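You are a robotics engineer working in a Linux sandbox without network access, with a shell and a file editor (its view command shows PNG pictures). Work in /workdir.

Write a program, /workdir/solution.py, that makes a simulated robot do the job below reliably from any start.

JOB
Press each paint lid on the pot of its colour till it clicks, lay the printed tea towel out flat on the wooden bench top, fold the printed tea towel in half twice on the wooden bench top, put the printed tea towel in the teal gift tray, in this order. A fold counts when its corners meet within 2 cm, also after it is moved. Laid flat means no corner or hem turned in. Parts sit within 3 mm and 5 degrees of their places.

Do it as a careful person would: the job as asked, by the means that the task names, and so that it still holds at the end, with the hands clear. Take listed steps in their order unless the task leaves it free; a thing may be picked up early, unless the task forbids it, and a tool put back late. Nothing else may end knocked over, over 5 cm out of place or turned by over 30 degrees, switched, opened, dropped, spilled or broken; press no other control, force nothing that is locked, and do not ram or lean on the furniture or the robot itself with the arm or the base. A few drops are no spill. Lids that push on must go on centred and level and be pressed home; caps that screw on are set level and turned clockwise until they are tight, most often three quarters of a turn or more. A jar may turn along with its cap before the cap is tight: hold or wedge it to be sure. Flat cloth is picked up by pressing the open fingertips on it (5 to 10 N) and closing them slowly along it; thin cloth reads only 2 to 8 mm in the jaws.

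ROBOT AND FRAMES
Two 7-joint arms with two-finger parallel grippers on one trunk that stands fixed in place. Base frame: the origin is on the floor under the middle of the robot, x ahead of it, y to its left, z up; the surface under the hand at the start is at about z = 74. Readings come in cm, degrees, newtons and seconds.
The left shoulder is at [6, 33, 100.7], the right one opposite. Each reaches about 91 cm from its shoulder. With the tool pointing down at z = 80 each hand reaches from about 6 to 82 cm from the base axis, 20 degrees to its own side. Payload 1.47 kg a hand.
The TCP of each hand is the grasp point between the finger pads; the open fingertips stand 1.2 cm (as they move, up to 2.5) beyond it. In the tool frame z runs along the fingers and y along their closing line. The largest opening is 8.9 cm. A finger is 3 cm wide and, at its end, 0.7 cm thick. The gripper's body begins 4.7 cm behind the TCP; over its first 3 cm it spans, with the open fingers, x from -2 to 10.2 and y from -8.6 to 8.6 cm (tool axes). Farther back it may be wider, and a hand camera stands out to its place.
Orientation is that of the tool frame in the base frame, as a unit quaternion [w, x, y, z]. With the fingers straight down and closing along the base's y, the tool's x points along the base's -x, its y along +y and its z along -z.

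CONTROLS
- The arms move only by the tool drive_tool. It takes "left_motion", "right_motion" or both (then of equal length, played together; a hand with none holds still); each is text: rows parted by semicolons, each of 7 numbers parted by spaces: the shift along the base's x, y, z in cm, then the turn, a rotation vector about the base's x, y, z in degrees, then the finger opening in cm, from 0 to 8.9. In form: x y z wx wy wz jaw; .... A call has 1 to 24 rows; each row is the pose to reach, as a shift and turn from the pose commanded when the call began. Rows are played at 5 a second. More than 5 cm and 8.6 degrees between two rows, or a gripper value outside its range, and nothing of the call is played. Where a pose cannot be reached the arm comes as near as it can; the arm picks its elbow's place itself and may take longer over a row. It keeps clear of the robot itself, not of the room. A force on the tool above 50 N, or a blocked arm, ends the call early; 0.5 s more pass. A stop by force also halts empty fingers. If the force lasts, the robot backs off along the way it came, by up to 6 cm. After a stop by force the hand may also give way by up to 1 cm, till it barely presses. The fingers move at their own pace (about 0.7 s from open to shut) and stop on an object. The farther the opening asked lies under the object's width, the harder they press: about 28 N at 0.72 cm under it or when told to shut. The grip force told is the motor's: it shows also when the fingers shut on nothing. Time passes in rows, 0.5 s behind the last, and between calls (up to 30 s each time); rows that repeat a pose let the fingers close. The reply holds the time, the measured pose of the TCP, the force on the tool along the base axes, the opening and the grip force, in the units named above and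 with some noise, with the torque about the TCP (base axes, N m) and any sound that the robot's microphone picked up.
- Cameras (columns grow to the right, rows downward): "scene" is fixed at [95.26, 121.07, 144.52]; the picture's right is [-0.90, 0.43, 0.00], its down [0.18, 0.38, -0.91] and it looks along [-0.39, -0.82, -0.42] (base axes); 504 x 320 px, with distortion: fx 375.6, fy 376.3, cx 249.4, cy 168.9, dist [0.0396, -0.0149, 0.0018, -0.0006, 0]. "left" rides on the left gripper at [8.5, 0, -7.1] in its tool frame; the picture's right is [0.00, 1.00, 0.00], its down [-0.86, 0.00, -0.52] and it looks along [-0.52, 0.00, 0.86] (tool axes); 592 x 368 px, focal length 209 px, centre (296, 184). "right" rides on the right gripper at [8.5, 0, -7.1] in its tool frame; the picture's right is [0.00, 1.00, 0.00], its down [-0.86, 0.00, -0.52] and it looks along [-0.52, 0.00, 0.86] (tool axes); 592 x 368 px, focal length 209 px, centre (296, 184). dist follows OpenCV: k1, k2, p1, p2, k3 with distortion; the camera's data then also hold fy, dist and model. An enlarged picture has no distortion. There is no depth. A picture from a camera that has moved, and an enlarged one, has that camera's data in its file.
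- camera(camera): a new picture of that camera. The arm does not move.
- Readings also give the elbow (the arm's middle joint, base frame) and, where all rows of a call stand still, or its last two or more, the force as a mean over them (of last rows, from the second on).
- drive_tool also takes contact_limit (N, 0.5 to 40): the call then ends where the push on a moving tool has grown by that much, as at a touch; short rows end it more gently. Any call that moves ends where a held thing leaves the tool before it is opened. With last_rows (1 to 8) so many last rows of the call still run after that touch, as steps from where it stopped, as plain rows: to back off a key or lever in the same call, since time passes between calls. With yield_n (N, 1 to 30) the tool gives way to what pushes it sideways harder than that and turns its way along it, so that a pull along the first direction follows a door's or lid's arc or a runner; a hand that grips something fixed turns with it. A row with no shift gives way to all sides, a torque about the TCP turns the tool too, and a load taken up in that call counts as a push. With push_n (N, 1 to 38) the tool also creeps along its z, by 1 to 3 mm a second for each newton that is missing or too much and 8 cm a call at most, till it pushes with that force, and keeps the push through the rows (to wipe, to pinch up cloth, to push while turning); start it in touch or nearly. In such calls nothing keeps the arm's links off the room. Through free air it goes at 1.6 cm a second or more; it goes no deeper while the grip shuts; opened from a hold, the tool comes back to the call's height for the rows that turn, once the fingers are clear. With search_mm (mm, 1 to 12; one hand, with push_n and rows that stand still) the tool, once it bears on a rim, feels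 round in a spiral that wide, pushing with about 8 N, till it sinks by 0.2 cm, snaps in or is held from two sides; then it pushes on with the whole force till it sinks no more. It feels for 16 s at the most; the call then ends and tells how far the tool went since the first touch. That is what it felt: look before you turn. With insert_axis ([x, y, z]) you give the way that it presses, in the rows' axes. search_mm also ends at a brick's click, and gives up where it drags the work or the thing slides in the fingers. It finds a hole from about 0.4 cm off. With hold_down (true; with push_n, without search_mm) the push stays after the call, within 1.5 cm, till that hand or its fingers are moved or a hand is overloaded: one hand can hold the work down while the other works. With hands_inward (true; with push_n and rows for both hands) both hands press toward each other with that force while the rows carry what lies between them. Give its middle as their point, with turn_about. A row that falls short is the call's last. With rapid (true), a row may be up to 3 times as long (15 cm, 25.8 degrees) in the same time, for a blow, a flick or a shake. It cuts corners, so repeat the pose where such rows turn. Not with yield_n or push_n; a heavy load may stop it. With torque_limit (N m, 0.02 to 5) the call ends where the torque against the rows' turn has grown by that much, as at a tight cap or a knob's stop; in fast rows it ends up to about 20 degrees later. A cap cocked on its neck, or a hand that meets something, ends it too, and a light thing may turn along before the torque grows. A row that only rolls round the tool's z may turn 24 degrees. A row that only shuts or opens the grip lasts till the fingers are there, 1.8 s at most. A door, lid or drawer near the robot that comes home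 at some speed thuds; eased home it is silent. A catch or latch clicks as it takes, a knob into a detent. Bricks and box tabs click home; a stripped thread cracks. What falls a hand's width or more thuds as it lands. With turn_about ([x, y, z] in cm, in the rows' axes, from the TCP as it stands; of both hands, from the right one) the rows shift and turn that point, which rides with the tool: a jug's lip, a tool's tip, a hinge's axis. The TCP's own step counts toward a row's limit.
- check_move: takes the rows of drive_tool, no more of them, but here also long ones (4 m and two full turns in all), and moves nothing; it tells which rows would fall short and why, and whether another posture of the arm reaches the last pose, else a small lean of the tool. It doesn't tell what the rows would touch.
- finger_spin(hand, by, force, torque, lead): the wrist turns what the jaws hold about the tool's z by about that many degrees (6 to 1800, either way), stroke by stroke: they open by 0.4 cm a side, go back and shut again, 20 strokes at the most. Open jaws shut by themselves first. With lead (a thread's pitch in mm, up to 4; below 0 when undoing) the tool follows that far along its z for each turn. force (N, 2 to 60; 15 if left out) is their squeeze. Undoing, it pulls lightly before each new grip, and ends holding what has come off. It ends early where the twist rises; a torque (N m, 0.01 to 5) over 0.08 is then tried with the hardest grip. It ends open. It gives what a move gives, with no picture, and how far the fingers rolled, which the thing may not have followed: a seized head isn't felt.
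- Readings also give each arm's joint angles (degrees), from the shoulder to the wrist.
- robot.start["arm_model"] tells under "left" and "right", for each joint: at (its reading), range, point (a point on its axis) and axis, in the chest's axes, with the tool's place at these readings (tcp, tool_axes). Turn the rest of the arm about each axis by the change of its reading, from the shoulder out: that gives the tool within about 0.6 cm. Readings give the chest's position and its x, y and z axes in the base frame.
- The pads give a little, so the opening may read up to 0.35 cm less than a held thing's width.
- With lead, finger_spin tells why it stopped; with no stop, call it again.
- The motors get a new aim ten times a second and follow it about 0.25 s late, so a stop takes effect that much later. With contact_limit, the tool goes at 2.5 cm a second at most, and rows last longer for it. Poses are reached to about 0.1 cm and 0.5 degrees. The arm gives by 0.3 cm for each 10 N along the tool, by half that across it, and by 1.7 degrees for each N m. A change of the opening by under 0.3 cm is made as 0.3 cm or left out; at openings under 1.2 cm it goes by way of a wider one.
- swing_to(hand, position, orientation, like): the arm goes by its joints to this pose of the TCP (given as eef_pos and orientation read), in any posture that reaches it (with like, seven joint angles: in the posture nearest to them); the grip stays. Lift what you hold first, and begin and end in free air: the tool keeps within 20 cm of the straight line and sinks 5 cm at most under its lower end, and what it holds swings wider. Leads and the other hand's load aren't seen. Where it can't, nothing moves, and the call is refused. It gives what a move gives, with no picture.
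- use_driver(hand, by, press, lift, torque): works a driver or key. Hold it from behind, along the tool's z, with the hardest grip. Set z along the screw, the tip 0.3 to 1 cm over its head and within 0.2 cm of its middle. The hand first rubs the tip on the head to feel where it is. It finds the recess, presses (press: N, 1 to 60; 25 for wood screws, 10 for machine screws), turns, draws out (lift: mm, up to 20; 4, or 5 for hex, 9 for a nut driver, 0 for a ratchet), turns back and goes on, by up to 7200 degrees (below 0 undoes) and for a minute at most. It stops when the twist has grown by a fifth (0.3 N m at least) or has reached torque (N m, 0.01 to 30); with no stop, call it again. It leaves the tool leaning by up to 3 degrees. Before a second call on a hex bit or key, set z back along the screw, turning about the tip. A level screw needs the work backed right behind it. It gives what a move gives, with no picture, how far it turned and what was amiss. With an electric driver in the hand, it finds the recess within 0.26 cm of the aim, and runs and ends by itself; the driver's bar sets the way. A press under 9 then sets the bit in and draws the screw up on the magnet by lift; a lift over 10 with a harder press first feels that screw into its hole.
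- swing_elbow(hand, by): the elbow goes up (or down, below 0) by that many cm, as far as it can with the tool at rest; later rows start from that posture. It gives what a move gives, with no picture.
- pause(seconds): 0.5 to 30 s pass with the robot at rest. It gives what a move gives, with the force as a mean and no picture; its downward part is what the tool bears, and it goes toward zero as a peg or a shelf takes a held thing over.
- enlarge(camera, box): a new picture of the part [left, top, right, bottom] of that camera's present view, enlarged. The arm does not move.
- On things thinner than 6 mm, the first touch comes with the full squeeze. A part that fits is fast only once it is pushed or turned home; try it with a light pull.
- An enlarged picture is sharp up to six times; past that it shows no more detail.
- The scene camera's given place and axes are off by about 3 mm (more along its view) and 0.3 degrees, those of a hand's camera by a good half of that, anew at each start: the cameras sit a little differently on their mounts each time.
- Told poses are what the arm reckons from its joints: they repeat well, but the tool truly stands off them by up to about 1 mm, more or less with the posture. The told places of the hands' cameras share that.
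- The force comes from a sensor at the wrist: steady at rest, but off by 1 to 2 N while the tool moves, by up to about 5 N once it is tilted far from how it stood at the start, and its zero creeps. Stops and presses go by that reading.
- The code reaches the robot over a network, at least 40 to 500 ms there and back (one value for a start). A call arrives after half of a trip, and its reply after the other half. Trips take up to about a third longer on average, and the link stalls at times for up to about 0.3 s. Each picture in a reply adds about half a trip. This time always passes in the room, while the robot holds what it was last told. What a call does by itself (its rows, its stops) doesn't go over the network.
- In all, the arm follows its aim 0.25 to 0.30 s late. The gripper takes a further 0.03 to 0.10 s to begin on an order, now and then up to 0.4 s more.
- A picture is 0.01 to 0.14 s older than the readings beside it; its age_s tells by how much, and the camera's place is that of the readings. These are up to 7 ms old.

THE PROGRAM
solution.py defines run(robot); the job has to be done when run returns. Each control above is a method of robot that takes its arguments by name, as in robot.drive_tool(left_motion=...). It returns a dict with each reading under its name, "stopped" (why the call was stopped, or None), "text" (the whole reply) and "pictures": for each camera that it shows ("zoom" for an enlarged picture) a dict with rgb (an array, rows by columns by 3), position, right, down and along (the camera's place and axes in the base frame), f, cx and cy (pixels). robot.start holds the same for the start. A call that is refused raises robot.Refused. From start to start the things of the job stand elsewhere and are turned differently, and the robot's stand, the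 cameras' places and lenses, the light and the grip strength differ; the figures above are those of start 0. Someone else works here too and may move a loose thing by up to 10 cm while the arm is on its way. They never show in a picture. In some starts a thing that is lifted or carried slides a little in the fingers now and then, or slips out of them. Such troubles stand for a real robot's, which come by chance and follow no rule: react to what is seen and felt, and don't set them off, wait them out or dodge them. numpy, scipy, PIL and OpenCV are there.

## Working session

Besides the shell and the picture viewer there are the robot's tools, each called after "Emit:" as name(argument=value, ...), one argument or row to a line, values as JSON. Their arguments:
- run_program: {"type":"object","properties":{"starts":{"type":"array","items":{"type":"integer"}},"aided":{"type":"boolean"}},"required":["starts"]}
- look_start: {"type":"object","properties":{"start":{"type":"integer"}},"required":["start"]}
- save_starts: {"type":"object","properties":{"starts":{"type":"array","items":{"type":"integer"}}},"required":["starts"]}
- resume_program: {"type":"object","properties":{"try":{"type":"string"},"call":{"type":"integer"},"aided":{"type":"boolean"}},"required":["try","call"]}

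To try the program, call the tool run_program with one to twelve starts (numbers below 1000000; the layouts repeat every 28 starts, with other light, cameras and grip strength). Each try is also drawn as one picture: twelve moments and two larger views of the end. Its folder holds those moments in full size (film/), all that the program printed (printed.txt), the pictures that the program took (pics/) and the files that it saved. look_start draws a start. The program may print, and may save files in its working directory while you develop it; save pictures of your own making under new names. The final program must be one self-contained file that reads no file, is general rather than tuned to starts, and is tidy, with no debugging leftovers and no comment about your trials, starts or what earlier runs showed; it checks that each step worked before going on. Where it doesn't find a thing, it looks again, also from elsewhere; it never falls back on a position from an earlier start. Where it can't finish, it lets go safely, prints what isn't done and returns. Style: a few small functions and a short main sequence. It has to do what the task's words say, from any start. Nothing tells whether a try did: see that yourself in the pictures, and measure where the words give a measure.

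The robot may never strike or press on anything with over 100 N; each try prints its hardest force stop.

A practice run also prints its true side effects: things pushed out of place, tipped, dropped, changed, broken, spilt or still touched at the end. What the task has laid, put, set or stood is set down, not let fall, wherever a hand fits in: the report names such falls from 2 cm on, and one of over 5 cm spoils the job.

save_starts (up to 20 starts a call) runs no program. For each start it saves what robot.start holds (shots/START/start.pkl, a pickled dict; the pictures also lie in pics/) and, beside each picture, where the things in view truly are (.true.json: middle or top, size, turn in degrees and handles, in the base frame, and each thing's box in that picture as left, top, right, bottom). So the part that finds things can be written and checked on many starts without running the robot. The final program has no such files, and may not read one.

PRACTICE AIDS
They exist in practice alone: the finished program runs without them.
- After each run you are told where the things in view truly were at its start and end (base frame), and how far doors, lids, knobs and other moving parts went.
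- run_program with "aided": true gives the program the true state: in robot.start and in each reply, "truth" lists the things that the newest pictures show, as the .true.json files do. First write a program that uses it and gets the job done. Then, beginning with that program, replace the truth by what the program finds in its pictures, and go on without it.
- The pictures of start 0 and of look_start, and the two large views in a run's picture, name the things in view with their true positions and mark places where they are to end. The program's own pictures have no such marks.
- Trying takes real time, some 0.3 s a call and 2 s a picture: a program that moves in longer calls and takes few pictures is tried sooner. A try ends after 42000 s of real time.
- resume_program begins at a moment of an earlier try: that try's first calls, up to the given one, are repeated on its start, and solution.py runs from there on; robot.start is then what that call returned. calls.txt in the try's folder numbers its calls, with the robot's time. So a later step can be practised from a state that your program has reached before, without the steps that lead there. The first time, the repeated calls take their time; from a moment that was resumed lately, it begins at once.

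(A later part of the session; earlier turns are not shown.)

```bash
cd /workdir; cat src/base.py src/geom.py src/dev.py src/devcloth.py src/e30.py src/e29.py
```

```text
import collections
import contextlib
import itertools

import cv2
import numpy as np
from scipy import ndimage as ndi
from scipy.spatial.transform import Rotation as Rot

HANDS = ("left", "right")
OTHER = {"left": "right", "right": "left"}
SIDE = {"left": 1.0, "right": -1.0}
SHOULDER = {"left": np.array([6.0, 33.0, 100.7]), "right": np.array([6.0, -33.0, 100.7])}
OPEN = 8.9
TOP = 74.0
TIP = 2.45
STRAIGHT = 23.0
DOWN = Rot.from_matrix(np.diag([-1.0, 1.0, -1.0]))


def vec(*a):
    return np.array(a, float)


def norm(v):
    return np.linalg.norm(v, axis=-1)


def unit(v):
    return v / max(norm(v), 1e-9)


def heading(v):
    return np.degrees(np.arctan2(v[1], v[0]))


def toward(angle):
    return vec(np.cos(np.radians(angle)), np.sin(np.radians(angle)))


def right_of(v):
    return vec(v[1], -v[0])


def nearest_turn(angle, near, period=360):
    return near + (angle - near + period / 2) % period - period / 2


def tip_length(jaw):
    """How far the fingertips stand beyond the TCP at this opening."""
    return np.sqrt(5.5 ** 2 - (jaw / 2 - 0.9) ** 2) - 3.0


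def pose(xy, z, yaw=180.0, lean=(0.0, 0.0)):
    """Fingertip place, turn about the tool and the lean of the fingers (degrees toward base x and y)."""
    return vec(xy[0], xy[1], z, yaw, lean[0], lean[1])


def rotation(p):
    return Rot.from_rotvec([p[5], -p[4], 0], degrees=True) * Rot.from_euler("z", p[3], degrees=True) * DOWN


def pointing(p):
    tilt = np.radians(norm(p[4:]))
    return vec(*(unit(p[4:]) * np.sin(tilt)), -np.cos(tilt))


def advance(p, distance):
    return p + vec(*(distance * pointing(p)), 0, 0, 0)


def tcp(p):
    return advance(p, -TIP)[:3]


def stretch(hand, p):
    """Distance from shoulder to wrist; the straight arm spans 64.9 cm."""
    z = pointing(p)
    v = p[:3] - (24.7 + TIP) * z - SHOULDER[hand]
    return np.hypot(v @ z, norm(v - (v @ z) * z) - 7.6)


def reachable(hand, p, limit=62.5):
    """The pose, leaning toward or away from the shoulder as far as it takes to reach it."""
    p = p.copy()
    out = p[:2] - SHOULDER[hand][:2]
    p[4:] -= unit(out) * max(0, 19 - norm(out) - 0.5 * (p[2] - TOP)) / 0.3
    for _ in range(40):
        if stretch(hand, p) > limit:
            p[4:] += 2 * unit(out)
    return p


def motion(a, b):
    """Shift of the TCP and rotation vector that lead from one pose to another."""
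    return vec(*(tcp(b) - tcp(a)), *(rotation(b) * rotation(a).inv()).as_rotvec(degrees=True))


def subdivided(paths, step, turn):
    """The hands' paths in equally many short steps."""
    dense = {h: path[:1] for h, path in paths.items()}
    for legs in zip(*(zip(path, path[1:]) for path in paths.values())):
        n = int(max(max(norm(b[:3] - a[:3]) / step, norm(tcp(b) - tcp(a)) / 4.7, norm(b[3:] - a[3:]) / turn) for a, b in legs)) + 1
        while max(norm(motion(p, p + (b - a) / n)[3:]) for a, b in legs for p in (a, b - (b - a) / n)) > turn + 0.4:
            n += 1
        for h, (a, b) in zip(paths, legs):
            dense[h] += list(np.linspace(a, b, n + 1)[1:])
    return dense


class Setback(Exception):
    """A step did not work; the scene has to be looked at again."""


class Bot:
    def __init__(self, robot):
        self.robot = robot
        self.state = robot.start
        self.gains = {h: white_balance(robot.start["pictures"][h]) for h in HANDS}
        self.jaw = {h: min(OPEN, robot.start[h + "_width"]) if robot.start[h + "_finger_force"] < 3 else 0.0 for h in HANDS}

    def pose(self, h):
        w, x, y, z = self.state[h + "_orientation"]
        turn = Rot.from_quat([x, y, z, w])
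        z = turn.apply([0, 0, 1])
        lean = unit(z[:2]) * np.degrees(np.arccos(np.clip(-z[2], -1, 1)))
        ahead = (Rot.from_rotvec([lean[1], -lean[0], 0], degrees=True).inv() * turn).apply([-1, 0, 0])
        tip = vec(*self.state[h + "_eef_pos"]) + TIP * z
        wound = 180 + SIDE[h] * self.state[h + "_joint angles"][6] + heading(tip - SHOULDER[h])
        return pose(tip, tip[2], nearest_turn(heading(ahead), wound), lean)

    def force(self, h):
        return vec(*self.state[h + "_wrist_force"])

    def wrench(self, h):
        return vec(*self.force(h), *self.state[h + "_ft_torque"])

    def width(self, h):
        return self.state[h + "_width"]

    def heard(self, *sounds):
        return any(s in line for line in self.state["text"].splitlines() if line.startswith("heard") for s in sounds)

    def play(self, rows, **options):
        text = {h + "_motion": "; ".join(" ".join("%.3f" % v for v in r) for r in rs) for h, rs in rows.items()}
        self.state = self.robot.drive_tool(**text, **options)
        self.jaw.update({h: rs[-1][6] for h, rs in rows.items()})
        return self.state

    def follow(self, paths, jaw=None, step=4.5, turn=8.0, **options):
        """Moves the hands together through their lists of poses, and goes on where an elbow was only late in making way."""
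        ahead = subdivided({h: [self.pose(h), *path] for h, path in paths.items()}, step, turn)
        jaws = self.jaw | (jaw if isinstance(jaw, dict) else {} if jaw is None else dict.fromkeys(paths, jaw))
        delays = 0
        while len(next(iter(ahead.values()))) > 1:
            if self.play({h: [[*motion(ps[0], p), jaws[h]] for p in ps[1:25]] for h, ps in ahead.items()}, **options)["stopped"]:
                break
            if not self.misses({h: ps[:25][-1] for h, ps in ahead.items()}):
                ahead = {h: ps[24:] for h, ps in ahead.items()}
            elif "would meet" in self.state["text"] and delays < 3:
                for h in ahead if "robot's body" in self.state["text"] else ():
                    self.lift_elbow(h)
                done = np.argmin(sum(norm(np.array(ps[:-1][:24])[:, :3] - self.pose(h)[:3]) for h, ps in ahead.items()))
                ahead = subdivided({h: [self.pose(h), *ps[done + 1:]] for h, ps in ahead.items()}, step, turn)
                delays += 1
            else:
                break
        return self.state

    def misses(self, poses):
        return any(norm(self.pose(h)[:3] - p[:3]) > 2.5 for h, p in poses.items())

    def go(self, h, *poses, **kw):
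        return self.follow({h: poses}, **kw)

    def settle(self, h, goal):
        for _ in range(4):
            if norm(self.pose(h)[:2] - goal[:2]) > 0.04:
                self.go(h, goal)

    def shift(self, h, by, **kw):
        return self.go(h, self.pose(h) + vec(*by, 0, 0, 0), **kw)

    def fingers(self, hands, *jaws, **options):
        return self.play({h: [[0, 0, 0, 0, 0, 0, j] for j in jaws] for h in hands}, **options)

    def relax(self, h):
        """Brings the elbow up; in free air also back, if it has bent through the straight posture or wound round the shoulder."""
        joints = vec(*self.state[h + "_joint angles"])
        like = joints + max(0, STRAIGHT - joints[3]) * vec(0, -1.1, 0, 2, 0, -0.9, 0)
        turn = heading(self.pose(h)[:2] - SHOULDER[h][:2])
        wrist = SIDE[h] * (self.pose(h)[3] - 180 - turn)
        if abs(joints[2]) > 100 or abs(wrist - joints[6]) > 30:
            like[[0, 1, 2, 4, 6]] = -SIDE[h] * turn, like[1] * np.cos(np.radians(joints[2])), 0, 0, wrist
        with contextlib.suppress(self.robot.Refused):
            if any(like != joints) and self.pose(h)[2] > TOP + 7:
                log("RELAX", h, joints)
                self.state = self.robot.swing_to(hand=h, position=self.state[h + "_eef_pos"], orientation=self.state[h + "_orientation"], like=like.tolist())
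        self.lift_elbow(h)

    def lift_elbow(self, h):
        with contextlib.suppress(self.robot.Refused):
            self.state = self.robot.swing_elbow(hand=h, by=15)

    def look(self, cam, box=None):
        if box is None:
            pic = self.robot.camera(camera=cam)["pictures"][cam]
        else:
            pic = self.robot.enlarge(camera=cam, box=list(box))["pictures"]["zoom"]
        return pic | {"rgb": np.uint8(np.minimum(pic["rgb"] * self.gains.get(cam, 1.0), 255))}


def project(pic, points):
    d = np.asarray(points, float) - pic["position"]
    depth = np.maximum(d @ pic["along"], 1e-3)
    return np.stack([pic["cx"] + pic["f"] * (d @ pic["right"]) / depth,
                     pic["cy"] + pic["f"] * (d @ pic["down"]) / depth], -1) - 0.5


def locate(pic, pixels, z):
    """Where the rays of these pixels meet the level plane at height z."""
    px = np.asarray(pixels, float) + 0.5
    ray = (pic["along"] + (px[..., :1] - pic["cx"]) / pic["f"] * pic["right"]
           + (px[..., 1:] - pic["cy"]) / pic["f"] * pic["down"])
    return pic["position"] + ray * (z - pic["position"][2]) / np.minimum(ray[..., 2:], -1e-3)


def sample(image, pixels):
    px = np.float32(pixels)
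    return cv2.remap(image, px[..., 0], px[..., 1], cv2.INTER_LINEAR)


def lab(rgb):
    return cv2.cvtColor(np.float32(rgb) / 255, cv2.COLOR_RGB2Lab)


class Plan:
    """A picture redrawn as seen from above on the level z; rows run along x, columns along y."""

    def __init__(self, pic, z, low, high, cell):
        self.low, self.cell = np.asarray(low, float), cell
        x, y = np.meshgrid(*(np.arange(a, b, cell) for a, b in zip(low, high)), indexing="ij")
        self.xy = np.dstack([x, y])
        px = project(pic, np.dstack([x, y, np.full(x.shape, z)]))
        self.rgb = sample(np.float32(pic["rgb"]), px)
        self.seen = sample(np.ones(pic["rgb"].shape[:2], np.float32), px) > 0.99

    def around(self, image, radius):
        """The image's values at this distance from each cell, in 16 directions."""
        shifts = [toward(a) * radius / self.cell for a in np.arange(16) * 22.5]
        return np.array([cv2.warpAffine(image, np.float32([[1, 0, -v], [0, 1, -u]]), image.shape[1::-1]) for u, v in shifts])

    def peaks(self, score, least, apart):
        """Cells where the score peaks, the best one last."""
        top = (score == ndi.maximum_filter(score, int(2 * apart / self.cell))) & (score > least)
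        return sorted(zip(*np.nonzero(top)), key=lambda i: score[i])


def white_balance(pic):
    """Gains that give the bench top, which fills most of the picture, its usual colour."""
    plan = Plan(pic, TOP, (35, -50), (85, 25), 0.5)
    wood = plan.rgb[plan.seen & (plan.rgb[..., 0] > np.maximum(plan.rgb[..., 1], 70))] + 5
    gains = vec(1.26, 1, 0.84) / np.median(wood / wood[:, 1:2], 0) if len(wood) else np.ones(3)
    return gains / gains.min()


def maximise(score, guess, spread, rounds=12, count=300):
    """Cross-entropy search; score rates a whole array of candidates at once."""
    random = np.random.default_rng(0)
    best, cover = np.asarray(guess, float), np.diag(np.square(spread, dtype=float))
    for _ in range(rounds):
        tries = np.vstack([best, random.multivariate_normal(best, cover, count)])
        elite = tries[np.argsort(-score(tries))[:count // 8]]
        cover = 0.3 * cover + 0.7 * np.cov(elite.T)
        best = elite[0]
    return best


import os as _os, time as _time, json as _json, traceback as _tb
try:
    START = int(_os.getcwd().split("start")[-1].split("_")[0])
except ValueError:
    START = -1
TRUTH = {}
CAP = [3400]


def log(*a):
    a = [np.round(x, 2).tolist() if isinstance(x, (np.ndarray, float, np.floating)) else x for x in a]
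    if START < 0:
        print(*a)
        return
    with open("log.txt", "a") as f:
        print(*a, file=f)


class Spy:
    """Logs every call."""
    def __init__(self, robot):
        self._r = robot
        self.start = robot.start
        self.n = 0
        self.k = 0
        self.t0 = _time.time()
        TRUTH.update({t["name"]: t for t in robot.start.get("truth", [])})
        self.Refused = robot.Refused

    def __getattr__(self, name):
        f = getattr(self._r, name)

        def call(**kw):
            if _time.time() - self.t0 > CAP[0]:
                raise TimeoutError("cap")
            try:
                rep = f(**kw)
            except Exception as e:
                log("EXC", name, kw, repr(e))
                raise
            self.n += 1
            TRUTH.update({t["name"]: t for t in rep.get("truth", [])})
            head = "#%d [%.0f]" % (self.n, _time.time() - self.t0)
            if name in ("camera", "enlarge"):
                tw = {t["name"]: t for t in rep.get("truth", [])}.get("printed tea towel", {})
                log(head, "PIC", self.k, *kw.values(), tw.get("own_corners", ""), tw.get("lies_open", ""), tw.get("top_z", ""))
                if "truth" in rep:
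                    _json.dump(rep["truth"], open("truth%03d.json" % self.k, "w"))
                self.k += 1
            elif "time_s" in rep:
                b = Bot.__new__(Bot); b.state = rep
                hs = [h for h in HANDS if h + "_motion" in kw or kw.get("hand") == h]
                known = ("eef_pos", "orientation", "wrist_force", "ft_torque", "width", "finger_force", "joint angles", "elbow", "mean force", "joints allow")
                extra = [l for l in rep["text"].split("\n") if not l.startswith(("chest", "time_s", "stopped")) and not any(k in l.split(":")[0] for k in known)]
                log(head, "t=%.1f" % rep["time_s"], "" if name == "drive_tool" else name,
                    *["%s n=%d %s F%s w%.2f j7=%d |" % (h[0], kw.get(h + "_motion", "").count(";") + 1, np.round(b.pose(h), 2).tolist(), b.force(h).tolist(), b.width(h), rep[h + "_joint angles"][6]) for h in hs],
                    {k: v for k, v in kw.items() if "motion" not in k} or "", (rep["stopped"] or "")[:160], extra or "")
            return rep
        return call


def resumed(robot, folder):
    """A bot for a resumed try, with the white balance of that try's first pictures."""
    pics = {}
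    for h in HANDS:
        p = _json.load(open("/workdir/runs/%s/pics/000_%s.json" % (folder, h)))
        pics[h] = {k: np.array(v, float) if k in ("position", "right", "down", "along") else v for k, v in p.items()}
        pics[h]["rgb"] = cv2.imread("/workdir/runs/%s/pics/000_%s.png" % (folder, h))[:, :, ::-1].copy()
    spy = Spy(robot)
    spy.start = dict(robot.start, pictures=pics)
    return Bot(spy)


V = {"beyond1": (-0.4, 0.4), "beyond2": 0.5, "along2": 0.35, "aside1": 0.5}


def TW():
    t = TRUTH.get("printed tea towel", {})
    if "own_corners" not in t:
        return ""
    c = np.array(t["own_corners"])
    return "TW " + " ".join("(%.1f %.1f %.1f)" % (p[0], p[1], p[2] - 74) for p in c) + " xy %.1f xyz %.1f open %s top %.1f" % (
        norm((c[:, None] - c)[..., :2]).max(), norm(c[:, None] - c).max(), t.get("lies_open"), t["top_z"] - 74)


def DIST(p):
    return norm(np.array(TRUTH.get("printed tea towel", {}).get("own_corners", [[0, 0, 0]])) - p[:3]).round(1)


def zoom(bot, hands, tag):
    for h in hands:
        bot.look(h, (166, 130, 426, 292))
    log("Z_" + tag, *[bot.width(h) for h in hands])


def GOOD_ENOUGH(turn):
    return turn >= 3 and TRUTH.get("printed tea towel", {}).get("lies_open", 0) >= 0.93


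def LATE(bot):
    if _time.time() - getattr(bot.robot, "t0", 1e18) > CAP[0] - 1100:
        raise TimeoutError("late")


def GROSS():
    c = np.array(TRUTH.get("printed tea towel", {}).get("own_corners", np.zeros((4, 3))))[:, :2]
    c = c[np.argsort(-c[:, 1])]
    if max(norm(c[0] - c[1]), norm(c[2] - c[3])) > 3.5:
        raise Setback("gross fold 1")


def GROSS2():
    c = np.array(TRUTH.get("printed tea towel", {}).get("own_corners", np.zeros((4, 3))))[:, :2]
    if norm(c[:, None] - c).max() > 3.2:
        raise Setback("gross fold 2")


def main(robot):
    CAP[0] = 6300
    bot = Bot(Spy(robot))
    bench = Bench(bot)
    log("BENCH", bench.edge, bench.lane, TRUTH["wooden bench top"]["top"][0] - 40)
    log("LIDS", shut_pots(bot), _time.time() - bot.robot.t0)
    for attempt in range(8):
        log("CHECK attempt", attempt)
        try:
            pack_towel(bot, bench)
        except Setback as trouble:
            log("SETBACK", trouble, [f.name for f in _tb.extract_tb(trouble.__traceback__)][2:])
            let_go(bot, bench)


def run(robot):
    try:
        main(robot)
    except Exception:
        log(_tb.format_exc())


def run(robot):
    try:
        bot = resumed(robot, "042_start552")
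        bench = Bench(bot)
        finish(bot, bench, bench.close_view(vec(46, -8)))
    except Exception:
        log(_tb.format_exc())
```

```bash
cd /workdir; cat src/clothsee.py src/lidsee.py src/lids.py
```

```text
LONG, SHORT = 48.0, 35.0
STARS = np.array([(2.67 + 10.67 * i, 3.5 + 7 * j) for i in range(2) for j in range(2)])
HEARTS = np.array([(8, 7), (8, 14), (18.67, 7)])
TRAY_SIZE, TRAY_HEIGHT = vec(22.5, 30), 3.5
BENCH_AREA = (10, -70), (105, 75)
Corner = collections.namedtuple("Corner", "xy long short flaw")


def largest(mask, weight=None):
    """The connected part of the mask that holds the most weight."""
    parts, count = ndi.label(mask)
    totals = ndi.sum(mask if weight is None else weight, parts, range(1, count + 1))
    return parts == 1 + np.argmax(totals) if count and max(totals) > 0 else mask & False


def flooded(rgb, inside, outside):
    """The inside, grown up to the sharpest edges that part it from the outside."""
    return cv2.watershed(np.uint8(rgb), np.int32(np.where(inside, 2, outside))) == 2


def shades(rgb):
    return np.moveaxis(np.log(cv2.GaussianBlur(np.float32(rgb), (0, 0), 0.8) + 5), -1, 0)


def wood_colour(pic):
    """Warmth (red over blue) and blue of the bench top, which is the warmest large thing in the picture."""
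    r, g, b = shades(pic["rgb"])
    brown = (r > 4.3) & (abs(r - b - 0.35) < 0.3) & (abs(r - g - 0.63 * (r - b)) < 0.05)
    if not brown.any():
        raise Setback("the bench is not to be seen")
    wood = brown & (r - b > np.percentile((r - b)[brown], 80) - 0.12)
    return np.median((r - b)[wood]), np.median(b[wood])


class Scene(Plan):
    """Wood, tray and towel as one picture shows them on the level z; plain is the weight of cloth that shows no print."""

    def __init__(self, pic, z=TOP, area=BENCH_AREA, cell=0.2, plain=0.0):
        super().__init__(pic, z, *area, cell)
        r, g, b = shades(self.rgb)
        warmth, blue = wood_colour(pic)
        self.clear = self.seen & (np.maximum(r, b) > 4.3)
        self.wood = self.clear & (r - b > warmth - 0.15) & (r - g < 0.45)
        self.teal = self.seen & (g - r > 0.35) & (b - g < 0.3)
        stars = self.clear & (b - g > 0.2) & (b - r > 0.3) & (g - r < 1.3 * (b - g))
        hearts = self.clear & (r - g > 0.4) & (r - g > 2.8 * (g - b))
        blue = np.median(b[self.wood]) if self.wood.mean() > 0.1 else blue
        paleness = np.where(self.clear & (r - b < warmth - 0.1) & (g - r < 0.2), (warmth - r + b).clip(max=0.4) + b - blue, 0)
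        pale, marks = paleness > (0.58 if plain else 0.8), stars | hearts
        sure = ndi.binary_closing(pale | marks, iterations=2)
        cloth = ndi.binary_opening(sure | flooded(self.rgb, sure, paleness < 0.25) & (paleness > 0.45), iterations=2)
        self.printed = pale & ndi.maximum_filter(marks, int(5 / cell))
        self.cloth = ndi.binary_fill_holes(largest(cloth, self.printed + plain * pale))
        self.stars, self.hearts = self.middles(self.clear & (b - g > 0.12) & (b - r > 0.18)), self.middles(hearts)

    def middles(self, marks):
        _, _, stats, middles = cv2.connectedComponentsWithStats(np.uint8(marks & self.cloth))
        return self.low + self.cell * middles[1:, ::-1][stats[1:, -1] * self.cell ** 2 > 1.3]

    def area(self):
        return self.cloth.sum() * self.cell ** 2

    def points(self):
        if self.area() < 4:
            raise Setback("the towel is not to be seen")
        return self.xy[self.cloth]

    def farthest(self, direction):
        return self.points()[np.argmax(self.points() @ direction)]

    def axis(self, near):
        """The way of the outline's sides that is nearest to this one."""
        return toward(nearest_turn(cv2.minAreaRect(np.float32(self.points()))[2], heading(near), 90))

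    def at(self, mask, xy):
        return ndi.map_coordinates(mask, ((np.atleast_2d(xy) - self.low) / self.cell).T, order=0)

    def cover(self, xy, radius):
        return (self.cloth | self.printed)[norm(self.xy - xy) < radius].mean()

    def corner(self, u, v, near=None):
        """The corner of the outline between the sides that face u and v."""
        points = self.points()
        points = points[norm(points - (self.farthest(u + v) if near is None else near)) < 3.5]
        return u * np.percentile(points @ u, 98) + v * np.percentile(points @ v, 98)

    def ends(self, across, side=-1):
        """The left and right end of the side that runs this way and faces to its left (-1) or right (1)."""
        return np.array([self.corner(side * right_of(across), SIDE[h] * across) for h in HANDS])

    def frames(self):
        """For each star, taken as a corner star, the corner that the print implies and the ways of its long and short edge."""
        for star, heart, turn in itertools.product(self.stars, self.hearts, (1, -1)):
            if 5.2 < norm(heart - star) < 7.4:
                angle = heading(heart - star) - turn * heading(HEARTS[0] - STARS[0])
                axes = np.array([toward(angle), toward(angle + 90 * turn)])
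                pairs = [(due, min(seen - star, key=lambda mark: norm(mark - due)))
                         for marks, seen in ((STARS[1:], self.stars), (HEARTS, self.hearts)) for due in (marks - STARS[0]) @ axes]
                angle += np.mean([nearest_turn(heading(mark) - heading(due), 0) for due, mark in pairs if norm(mark - due) < 1.7])
                axes = np.array([toward(angle), toward(angle + 90 * turn)])
                yield star - STARS[0] @ axes, axes

    def flaw(self, xy, axes):
        """How much the outline differs from a square corner here; the tip weighs most."""
        spots = np.mgrid[-3:5:0.25, -3:5:0.25].reshape(2, -1).T
        depth, places = spots.min(1), xy + spots @ axes
        wrong = np.where(depth > 0, ~self.at(self.cloth, places), self.at(self.cloth | ~self.seen, places))
        return np.sum(wrong * (abs(depth) > 0.6) / (1 + norm(spots) / 2)) / 16

    def corners(self, limit=0.25):
        """The towel's own corners that lie open on the bench."""
        found = []
        for c in sorted((Corner(xy, *axes, self.flaw(xy, axes)) for xy, axes in self.frames()), key=lambda c: c.flaw):
            if c.flaw < limit and all(norm(c.xy - f.xy) > 6 for f in found):
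                found.append(c._replace(xy=self.corner(-c.long, -c.short, c.xy)))
        return found

    def tips(self):
        """The four ends of the outline's diagonals, in order round it."""
        return np.array([self.farthest(toward(heading(self.axis((1, 0))) + a)) for a in (45, 135, 225, 315)])

    def lies_flat(self):
        """Whether the whole print shows, with full sides and a margin beyond each corner star."""
        if len(self.stars) < 25 or self.area() < LONG * SHORT:
            return False
        sides = list(zip(self.tips(), np.roll(self.tips(), -1, 0), (LONG, SHORT, LONG, SHORT)))
        gaps = ndi.distance_transform_edt(~self.cloth) * self.cell
        return all(norm(a - b) > full - 2 and self.at(gaps, np.linspace(a, b)).max() < 1.6 and norm(self.stars - a).min() > 2.8 for a, b, full in sides)


LID_RADIUS, LID_HEIGHT = 1.97, 1.2
RIM_INNER, RIM_OUTER, POT_TOP = 1.45, 1.71, TOP + 4.2
HUES = {"red": -1, "orange": 22, "yellow": 45, "green": 130, "blue": 224}
COLOURS = (*HUES, "black")
PAINT_AREA = (15, -100), (90, 15)


def hue_and_saturation(rgb):
    hsv = cv2.cvtColor(np.float32(rgb).reshape(-1, 1, 3) / 255, cv2.COLOR_RGB2HSV).reshape(np.shape(rgb))
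    return hsv[..., 0], hsv[..., 1]


def colour_at(plan, i):
    """Names a round patch by its least glaring part."""
    rgb = plan.rgb[norm(plan.xy - plan.xy[i]) < 1.1]
    hue, saturation = hue_and_saturation(rgb[rgb.min(1) <= np.percentile(rgb.min(1), 35)].mean(0))
    name = min(HUES, key=lambda n: abs(nearest_turn(hue - HUES[n], 0)))
    return name if saturation > (0.16 if name == "green" else 0.27) else "black"


def spot_pots(pic):
    """Open pots by colour: white rings, darker inside and outside."""
    plan = Plan(pic, POT_TOP, *PAINT_AREA, 0.15)
    white = np.log(cv2.GaussianBlur(plan.rgb.min(2), (0, 0), 0.7) + 20)
    inside, rim, outside = (plan.around(white, r) for r in (1.1, 1.6, 2.3))
    score = np.sort(np.sqrt(np.clip(rim - inside, 0, 0.5) * np.clip(rim - outside, 0, 0.5)), 0)[:10].mean(0)
    return {colour_at(plan, i): plan.xy[i] for i in plan.peaks(score, 0.23, 2)}


def spot_lids(pic):
    """Lids by colour: plain discs that stand out from wood."""
    plan = Plan(pic, TOP + LID_HEIGHT, *PAINT_AREA, 0.25)
    rgb = cv2.GaussianBlur(plan.rgb, (0, 0), 0.8)
    colour = lab(rgb) * np.float32([0.6, 1, 1])
    inside = plan.around(colour, 1.45)
    contrast = np.sort(norm(inside - plan.around(colour, 3.0)), 0)[1:5].mean(0)
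    hue, saturation = hue_and_saturation(rgb)
    on_wood = plan.around(np.float32((hue < 50) & (saturation > 0.15)), 3.5).mean(0) > 0.35
    score = contrast / (norm(inside - colour).mean(0) + 4) * on_wood * ndi.binary_erosion(plan.seen, iterations=8)
    return {colour_at(plan, i): vec(*plan.xy[i], TOP + LID_HEIGHT) for i in plan.peaks(score, 1.8, 2)}


def round_edge(pic, image, discs, radius, near, far, step):
    """Outward steps of the image along each disc's outline, which lies at height near on the camera's side and far on the other.

    A disc is x, y, z and the lean of its axis as in a pose."""
    axes = Rot.from_rotvec(np.c_[discs[:, 4], -discs[:, 3], 0 * discs[:, 3]], degrees=True).as_matrix()
    out = np.einsum("nij,jk->nki", axes[..., :2], toward(np.arange(0, 360, 7.5)))
    facing = np.einsum("nki,ni->nk", out, pic["position"] - discs[:, :3]) > radius
    middle = discs[:, None, :3] + np.where(facing, near, far)[..., None] * axes[:, None, :, 2]
    px = project(pic, middle + radius * out)
    way = px - project(pic, middle)
    way *= step / norm(way)[..., None]
    return sample(image, px + way) - sample(image, px - way)


def fit_disc(pic, image, rate, guess, spread):
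    """Coarse to fine, from several tilts; returns the disc and how well its outline shows."""
    spread, scale = vec(*spread), pic["f"] / norm(guess[:3] - pic["position"])
    pitch = vec(0, 0, 0, *unit(pic["along"][:2])) * spread
    fits = []
    for disc in np.unique([guess - 1.5 * pitch, guess, guess + 1.5 * pitch], axis=0):
        for blur, shift, lean in ((0.2, 1, 0.2), (0.07, 0.35, 0.6), (0.035, 0.15, 0.3)):
            soft, step = cv2.GaussianBlur(image, (0, 0), blur * scale), 1.2 * blur * scale
            disc = maximise(lambda d: rate(soft, d, step) - 0.002 * norm((d - guess) / (spread + 1e-6)) ** 2, disc, spread * [shift, shift, shift, lean, lean], 9, 160)
        fits.append((disc, rate(soft, disc[None], step)[0]))
    return max(fits, key=lambda fit: fit[1])


def fit_lid(pic, colour, guess, spread):
    def rate(image, discs, step):
        outline, face = (round_edge(pic, image, discs, LID_RADIUS, near, 0.56, step) for near in (-0.6, 0.56))
        return (np.arcsinh(-outline[..., 0] / 0.08) + 0.1 * np.arcsinh(abs(face[..., 1]) / 0.03)).mean(1) / 3
    image = np.dstack([tint(pic["rgb"], colour), np.log(np.float32(pic["rgb"]).mean(2) + 10)])
    return fit_disc(pic, image, rate, guess, spread)


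def tint(rgb, colour):
    """How strongly each pixel shows this colour, whatever the shading."""
    rgb = np.float32(rgb) + 10
    if colour == "black":
        return -0.7 * np.log(rgb[..., 0]) - abs(rgb[..., 0] - rgb[..., 2]) / 150
    return rgb @ np.float32(np.cos(np.radians(HUES[colour] - vec(0, 120, 240)))) / rgb.mean(-1)


def fit_rim(pic, xy):
    def rate(image, discs, step):
        inner, outer = (np.tanh(round_edge(pic, image, discs, r, 0, 0, step) / 50).mean(1) for r in (RIM_INNER, RIM_OUTER))
        return 0.25 * inner - 0.75 * outer
    return fit_disc(pic, np.float32(pic["rgb"].min(2)), rate, vec(*xy, POT_TOP, 0, 0), (0.6, 0.6, 0.2, 0, 0))


LID_HAND = "right"
PAINT_VIEWS = [pose((38, -46), 114, 340), pose((60, -46), 110, 180), pose((45, -68), 108, 250), pose((45, -25), 108, 250), pose((50, -55), 100, 100)]
CLOSE_UP = (176, 115, 416, 264)


class PaintSet:
    """Where the pots and the loose lids were last seen."""

    def __init__(self, bot):
        self.bot, self.pots, self.lids, self.shut = bot, {}, {}, set()
        self.views = itertools.cycle(PAINT_VIEWS)

    def survey(self, colours):
        for view in itertools.islice(self.views, len(PAINT_VIEWS)):
            self.bot.shift(LID_HAND, (0, 0, max(0, 88 - self.bot.pose(LID_HAND)[2])))
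            self.bot.go(LID_HAND, reachable(LID_HAND, view))
            pic = self.bot.look(LID_HAND)
            open_pots = spot_pots(pic)
            self.pots.update(open_pots)
            for colour, lid in spot_lids(pic).items():
                raised = locate(pic, project(pic, lid), POT_TOP)
                if all(norm(raised[:2] - pot) > 2.5 for pot in self.pots.values()):
                    self.lids[colour] = lid
                elif colour not in open_pots:
                    self.lids.setdefault(colour, raised)
            if all(c in self.pots and c in self.lids for c in colours):
                return True
        return False

    def yaw(self):
        """The hand's turn that closes the fingers along the rows of pots."""
        xy = np.array(list(self.pots.values()))
        gaps = [heading(a - b) for a, b in itertools.combinations(xy, 2) if norm(a - b) < 6.3]
        return np.median([nearest_turn(g, 180, 90) for g in gaps or [0]])


def upright(xy, z, yaw):
    return reachable(LID_HAND, pose(xy, z, yaw), 64.7)


def holds_lid(bot):
    return 3.7 < bot.width(LID_HAND) < 4.35


def finger_room(pic, lid):
    """The turn at which the fingers come down on the plainest ground."""
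    plan = Plan(pic, lid[2] - LID_HEIGHT / 2, lid[:2] - 5, lid[:2] + 5, 0.2)
    offset, colour = plan.xy - lid[:2], lab(plan.rgb)
    ground = np.median(colour[abs(norm(offset) - 3.3) < 0.4], 0)

    def clutter(yaw):
        under = (abs(offset @ toward(yaw)) < 1.8) & (abs(abs(offset @ toward(yaw + 90)) - 3.5) < 0.65)
        return max(np.percentile(norm(colour[under] - ground), 95), 9) + abs(yaw - 180) / 30
    return min(range(90, 271, 10), key=clutter)


def fetch_lid(bot, colour, near, yaw):
    bot.go(LID_HAND, upright(near, near[2] + 7.5, yaw), jaw=5.4)
    pic = bot.look(LID_HAND, CLOSE_UP)
    lid, quality = fit_lid(pic, colour, vec(*near, 0, 0), (0.7, 0.7, 0.5, 13, 13))
    log("LIDFIT", colour, lid, quality, TRUTH.get(colour + " paint lid"))
    if quality < 0.42:
        raise Setback("the lid is not where it was")
    yaw = finger_room(pic, lid) if norm(lid[3:]) < 9 else nearest_turn(heading(lid[3:]), 180, 180)
    bot.go(LID_HAND, upright(lid, lid[2] + 5, yaw))
    bot.go(LID_HAND, upright(lid, lid[2] - 0.9, yaw), step=0.45, contact_limit=3.5)
    depth = lid[2] - bot.pose(LID_HAND)[2]
    if depth > -0.1:
        bot.shift(LID_HAND, (0, 0, np.clip(depth - 0.35, 0.05, 0.5)))
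        bot.fingers([LID_HAND], 0)
    if not holds_lid(bot):
        bot.fingers([LID_HAND], 5.4)
        raise Setback("the fingers did not get the lid")
    bot.go(LID_HAND, upright(lid, max(POT_TOP, lid[2]) + 2.5, yaw), step=3)


def seating_pose(bot, colour, paints):
    """Sees lid and pot in one picture; returns the pose that has the lid on the pot's neck."""
    for last in (False, True):
        bot.go(LID_HAND, upright(paints.pots[colour], POT_TOP + 7, paints.yaw()))
        if not holds_lid(bot):
            raise Setback("the lid slipped out")
        pic, hand = bot.look(LID_HAND, CLOSE_UP), bot.pose(LID_HAND)
        rim, quality = fit_rim(pic, paints.pots[colour])
        paint = colour_at(Plan(pic, rim[2], rim[:2] - 1.2, rim[:2] + 1.2, 0.1), (12, 12))
        log("RIMFIT", colour, rim, quality, paint)
        if quality > 0.45 and paint in (colour, "black"):
            break
        if last or not paints.survey([colour]):
            raise Setback("the pot is not to be seen")
    paints.pots[colour] = rim[:2]
    lid, quality = fit_lid(pic, colour, vec(*advance(hand, -0.3)[:3], 0, 0), (0.3, 0.3, 0.3, 10, 10))
    log("INHAND", colour, lid - hand[[0, 1, 2, 4, 5]], quality, TRUTH.get(colour + " paint lid"))
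    if quality < 0.35 or norm(lid[3:]) > 9:
        raise Setback("the lid sits askew in the fingers")
    goal = hand[:3] + rim[:3] - lid[:3]
    return upright(goal, goal[2] - 0.1, hand[3])


def set_lid(bot, goal):
    above = goal + vec(0, 0, 1.0, 0, 0, 0)
    bot.go(LID_HAND, goal + vec(0, 0, 2.5, 0, 0, 0), goal + vec(0, 0, 1.3, 0, 0, 0), above, step=2.5)
    bot.settle(LID_HAND, above)
    bot.go(LID_HAND, goal, step=0.1, contact_limit=3)
    log("SET", bot.pose(LID_HAND) - goal)
    if bot.pose(LID_HAND)[2] > goal[2] + 0.35:
        bot.fingers([LID_HAND], 0, 0, push_n=6, search_mm=2.5)
    bot.fingers([LID_HAND], 4.7)
    bot.shift(LID_HAND, (0, 0, 2.5), step=1.3)


def press_lid(bot):
    """Presses with the shut fingertips, harder step by step and without side force, till the lid clicks."""
    bot.fingers([LID_HAND], 0)
    bot.go(LID_HAND, upright(bot.pose(LID_HAND), POT_TOP + 2.2, bot.pose(LID_HAND)[3]))
    zero = bot.force(LID_HAND)
    bot.shift(LID_HAND, (0, 0, -2), step=0.25, contact_limit=4)
    clicked = bot.heard("snap", "click")
    while not clicked and bot.force(LID_HAND)[2] < 40 and bot.pose(LID_HAND)[2] > POT_TOP:
        bot.shift(LID_HAND, (*(bot.force(LID_HAND) - zero)[:2] / 40, -0.3))
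        clicked = bot.heard("snap", "click")
    bot.shift(LID_HAND, (0, 0, 4), step=2)
    return clicked


def lay_aside(bot, paints):
    """Sets the held lid down on bare bench, where it lies level."""
    spot = np.mean(list(paints.pots.values()), 0) + (-3, 17)
    while any(norm(spot - lid[:2]) < 8 for lid in paints.lids.values()):
        spot[1] += 2
    bot.go(LID_HAND, upright(spot, POT_TOP + 5, 180))
    bot.go(LID_HAND, upright(spot, TOP, 180), step=0.45, contact_limit=5)
    bot.fingers([LID_HAND], 4.5, 5.4)


def shut_pot(bot, paints, colour, yaw):
    if not (colour in paints.pots and colour in paints.lids or paints.survey([colour])):
        raise Setback("lid or pot not found")
    fetch_lid(bot, colour, paints.lids[colour], yaw)
    set_lid(bot, seating_pose(bot, colour, paints))
    paints.lids[colour] = vec(*paints.pots[colour], POT_TOP)
    if press_lid(bot):
        paints.shut.add(colour)


def shut_pots(bot):
    """Returns the colours whose pots are still open."""
    paints = PaintSet(bot)
    paints.survey(COLOURS)
    for colour in sorted(COLOURS, key=lambda c: paints.pots.get(c, [99])[0]):
        for yaw in (180, 180, 260, 100, 220, 140):
            try:
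                shut_pot(bot, paints, colour, yaw)
            except Setback as trouble:
                log("SETBACK", colour, trouble)
                paints.lids.pop(colour, None)
                if holds_lid(bot):
                    lay_aside(bot, paints)
            if colour in paints.shut:
                break
    return set(COLOURS) - paints.shut
```

```bash
cd /workdir; sed -n 312,340p src/cloth.py; echo -------; grep -n "def put_in_tray" -A32 src_042/cloth.py; grep -n "FOURFOLD\|LAST_FOLD" src_042/cloth.py; grep -n "^def stroke" -A26 src_042/cloth.py; grep -n "^def close_on" -A22 src_042/cloth.py; cat tmp/g2.py; cat tmp/g5.py
```

```text
    scene = bench.see("right", hold + (28, -12), 22)
    points = scene.points()
    ear = points[np.argmax(points @ toward(25) - 3 * (norm(points - hold) - SHORT).clip(0))]
    short = unit(hold - ear)
    log("EARS", ear, norm(hold - ear), [(np.round(c.xy, 1).tolist(), round(c.flaw, 2), round(heading(c.short) - heading(short))) for c in scene.corners(1)], DIST(bot.pose("left")), DIST(vec(*ear, TOP)))
    seen = [c for c in scene.corners() if norm(c.xy - ear) < 6 and c.short @ short > 0.6]
    if norm(ear - hold) > 23 - 2 * bool(seen):
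        return seen[0] if seen else Corner(ear, -right_of(short), short, 1)


def take_ear(bot, bench, span):
    """The right hand changes from the diagonal to the short edge."""
    for again in (False, True):
        if again:
            take_anywhere(bot, bench, bench.see("right"), "right", bot.pose("left")[:2])
        lay_diagonal(bot, bench, max(apart(bot), span - 3) if again else span)
        for depth in BITES:
            ear = find_ear(bot, bench)
            if not ear:
                break
            if take_corner(bot, bench, "right", ear, depth, 160):
                return
    raise Setback("the fingers did not get the corner")


def pull_taut(bot, bench, yaws, limit):
    """Returns the span at which the held edge is taut, and how it twists the left hand."""
    middle, span = vec(bench.edge + 14, bench.lane + 2), np.clip(apart(bot), 23, 26)
    carry(bot, abreast(middle, 27, span, yaws))
-------
570:def put_in_tray(bot, bench, scene):
571-    """Lifts the folded towel by its last fold and draws it into the tray over the far wall."""
572-    hold, across = take_edge(bot, bench, scene, V["spine"]), bench.tray_way
573-    start, angle, far = hold.ends.mean(0), heading(way_of(hold.ends)), right_of(across)
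574-    way = (0, 0, 11), (0, 0.05, 17), (0.1, 0.3, 21), (0.5, 0.7, 22), (1, 1, 22)
575-    carry(bot, *(hold.poses(start + (bench.tray + 11.5 * far - start) * gone, toward(angle + (90 - angle) * turned), -1, z) for gone, turned, z in way), step=3.5)
576-    bot.look("scene"); log("HUNG", TW())
577-    descent = (11.5, 17.5), (6, 16), (1.5, 12.5), (-2.3, 8), (-5.3, 5.5)
578-    carry(bot, *(hold.poses(bench.tray + far * ahead - across, across, -1, z) for ahead, z in descent), step=2)
579-    lay_edge(bot, hold, bench.tray - 9.6 * far - across, across, -1, 1.1, LEAVE)
580-
581-
582-def let_go(bot, bench):
583-    """Lays down in the lane whatever the hands still hold, and lifts them clear."""
584-    for h in HANDS:
585-        bot.relax(h)
586-    holding = [h for h in HANDS if bot.jaw[h] == 0 and bot.width(h) > 0.08]
587-    if holding and max(bot.pose(h)[2] for h in holding) > TOP + 8:
588-        middle = np.mean([bot.pose(h)[:2] for h in HANDS], 0)
589-        spread = {h: (bot.pose(h)[:2] - middle) * min(1, 45 / apart(bot)) for h in HANDS}
590-        bot.follow({h: [reachable(h, pose(vec(bench.edge + ahead, bench.lane + 3) + spread[h], TOP + height, bot.pose(h)[3]))
591-                        for ahead, height in ((16, 42), (36, 25), (36, 5))] for h in HANDS})
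592-    bot.fingers(HANDS, 4)
593-    for h in sorted(HANDS, key=lambda h: -bot.pose(h)[0]):
594-        clear = raised(bot.pose(h), max(0, TOP + 14 - bot.pose(h)[2]))
595-        bot.go(h, *(reachable(h, clear + vec(0, SIDE[h] * aside, 0, 0, 0, 0)) for aside in (0, 10)))
596-
597-
598-V.update(double=DOUBLE_EDGE, spine=SPINE)
599-
600-
601-def pack_towel(bot, bench, scene=None):
602-    scene = scene or flatten(bot, bench)
145:def stroke(bot, bites, jaws, thickness, base, force, heights=(8, 3.5, 1.5), balanced=False):
146-    """One fingertip holds the cloth down at the bite, while the other one, farther out and that much lower, goes through these openings."""
147-    def touching(h, jaw):
148-        height = bases[h] + drops[h] * (1 - min(jaw, 3) / 6)
149-        return pose(bites[h].xy + bites[h].out * jaw / 2, TOP + height, bites[h].yaw, -bites[h].out * np.degrees(drops[h] / max(jaw, 3)))
150-
151-    def at(jaw):
152-        return {h: advance(touching(h, jaw) + leans[h], TIP - tip_length(jaw)) for h in bites}
153-
154-    bases, drops = dict.fromkeys(bites, base + 0.05), dict.fromkeys(bites, thickness)
155-    hardest = {h: max((raised(touching(h, jaw), 2) for jaw in jaws), key=lambda p: stretch(h, p)) for h in bites}
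156-    leans = {h: p - hardest[h] for h, p in levelled(hardest).items()}
157-    carry(bot, *({h: reachable(h, raised(p, z), 64.2) for h, p in at(jaws[0]).items()} for z in heights), jaw=jaws[0])
158-    unloaded, now = {h: bot.wrench(h) for h in bites}, at(jaws[0])
159-    carry(bot, now, step=0.4)
160-    for _ in range(6):
161-        loads = {h: finger_loads(bot, h, unloaded[h], bite.out * (jaws[0] + 0.7)) for h, bite in bites.items()}
162-        log("LOAD", *[vec(*loads[h], drops[h], bases[h]) for h in bites])
163-        if all(press > 0.6 * force - 2.7 and (not balanced or press - abs(excess - 1) > 0.55 * force) for press, excess in loads.values()):
164-            break
165-        for h, (press, excess) in loads.items():
166-            tilt = 0.12 * np.clip((1 - excess) / press, -1, 1) if balanced and press > 3 else 0
167-            drops[h] += tilt
168-            bases[h] += np.clip((press - force) / 18, -force / 25, 0.6) - tilt / 2
169-        bot.play({h: [[*motion(now[h], p), jaws[0]]] for h, p in at(jaws[0]).items()})
170-        now = at(jaws[0])
171-    log("PRESS")
370:def close_on(bot, bench, hold):
371-    """Returns whether all layers came up with the fingers."""
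372-    thickness, force = {1: (LAYER, 7), 2: (0.21, 13), 4: (0.42, V.get('force', 15))}[hold.edge.layers]
373-    stroke(bot, hold.bites, (*np.arange(hold.opening, 1.3, -0.5), 0), thickness, 0, force, (5.5, 3, 1.5), hold.edge.layers > 1)
374-    far = np.argmax(hold.ends[:, 0])
375-    if hold.edge.layers > 1:
376-        zoom(bot, [HANDS[far]], "shut")
377-        log("SHUT", bot.pose(HANDS[far])[:3], TW())
378-    with contextlib.suppress(Setback):
379-        if hold.edge.layers == 1:
380-            carry(bot, above(hold.bites, 2.8), step=1.5)
381-            return min(map(bot.width, HANDS)) > 0.15
382-        if hold.edge.layers == 4:
383-            carry(bot, hold.lifted(0, 2.5), hold.lifted(0, 6.5), step=2)
384-            return 0.29 < bot.width("left") < 0.85 and bot.width("right") > 0.15
385-        carry(bot, hold.lifted(0, 2.5), hold.lifted(7, 6.5, 0.45), step=2)
386-        behind = bench.see(HANDS[far], hold.ends[far], 12).cover(hold.ends[far] - 2 * X, 4)
387-        log("BEHIND", behind)
388-        return min(map(bot.width, HANDS)) > 0.15 and behind < 0.06
389-    return False
390-
391-
392-def take_edge(bot, bench, scene, edge):
import re,glob,numpy as np,itertools,sys
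def tw(l): return np.array([list(map(float,t.split())) for t in re.findall(r'\(([-\d. ]+)\)',l.split('TW')[1].split('xy')[0])])
def load(run):
  R=[]
  for d in sorted(glob.glob(f'/workdir/runs/{run}_start*')):
    L=open(d+'/log.txt').read().split('\n'); o=None
    for l in L:
        if l.startswith('VIEW_flat'):
            o=None
            if l.split()[2]=='True':
                c=tw(l); m=c.mean(0); o=[int(np.argmax((c-m)[:,:2]@v)) for v in ((1,-1),(-1,-1),(-1,1),(1,1))]; cur={'s':d[-3:]}; R.append(cur)
        if o is None: continue
        k=l.split(' ')[0]
        if k in('JUDGE','JUDGED','INTRAY','FINAL','LOOSE','LANDED') and 'TW (' in l:
            c=tw(l)[o]; tray=k in('INTRAY','FINAL','LANDED'); r=c-np.r_[c[:,:2].mean(0),0.4*tray]
            cur[k]=r[:,[1,0,2]] if tray else r*(1,-1,1)
  return R
def D(c,n=2): return np.linalg.norm((c[...,:,None,:]-c[...,None,:,:])[...,:n],axis=-1).max((-1,-2))
if __name__=='__main__':
  np.set_printoptions(precision=2,suppress=True,linewidth=150)
  R=load('053'); B=np.array([r['JUDGED'] for r in R if 'JUDGED' in r and D(r['JUDGED'])<5])
  T=np.array([r['INTRAY']-r['JUDGED'] for r in R if 'INTRAY' in r])
  print(len(B),'bench mean',B.mean(0).T,'sd',B.std(0).T,sep='\n'); print(len(T),'transfer',np.median(T,0).T,T.std(0).T,sep='\n')
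  best=[]
  for ux,uy,r,l in itertools.product(np.arange(-1.2,.6,.3),np.arange(-1.5,.1,.3),(-.6,-.3,0,.3,.6),(-.6,-.3,0,.3,.6)):
    off=np.array([[0,0,0],[r,0,0],[ux+l,uy,0],[ux,uy,0]]); b=B+off; t=b[:,None]+T
    sm=lambda d:1/(1+np.exp((d-2)/.15))
    best.append(((sm(D(b))[:,None]*sm(D(t))).mean(),sm(D(b)).mean(),ux,uy,r,l))
  best.sort(reverse=True); print(np.array(best[:8])); print([b for b in best if abs(np.array(b[2:])).max()<1e-6])
import re,glob,numpy as np,sys
def tw(l): return np.array([list(map(float,t.split())) for t in re.findall(r'\(([-\d. ]+)\)',l.split('TW')[1].split('xy')[0])])
np.set_printoptions(precision=1,suppress=True,linewidth=190,sign=' ')
for run in sys.argv[1:]:
  T=[]
  for d in sorted(glob.glob(f'/workdir/runs/{run}_start*')):
    L=open(d+'/log.txt').read().split('\n'); o=None; h=None
    for i,l in enumerate(L):
        if l.startswith('VIEW_flat') and l.split()[2]=='True':
            c=tw(l); m=c.mean(0); o=[int(np.argmax((c-m)[:,:2]@v)) for v in ((1,-1),(-1,-1),(-1,1),(1,1))]; h=None
        if o is None or 'TW (' not in l: continue
        if l.startswith('ENDS'): b=tw(l)[o]
        if l.startswith('HELD'): w=l.split()[2:4]
        if l.startswith('HUNG'): h=tw(l)[o]; continue
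        if h is not None and tw(l)[:,2].max()<4 and not l.startswith('LANDED'):
            t=tw(l)[o]; B=(b-b.mean(0))[:,:2]*(1,-1); t=(t-t.mean(0))[:,[1,0]]
            if abs(B).max()<2.5:
                D=t-B; T.append(D); print(run,d[-3:],l.split()[0][:6],w,'hang z',h[:,2]-h[:,2].min(),'dx',D[:,0],'dy',D[:,1],'%.1f>%.1f'%tuple(np.linalg.norm(c[:,None]-c,axis=-1).max() for c in (B,t)))
            h=None
  if T: print('median',np.median(T,0).T.tolist(),'\nmad',(1.48*np.median(abs(T-np.median(T,0)),0)).T.round(2).tolist())
```

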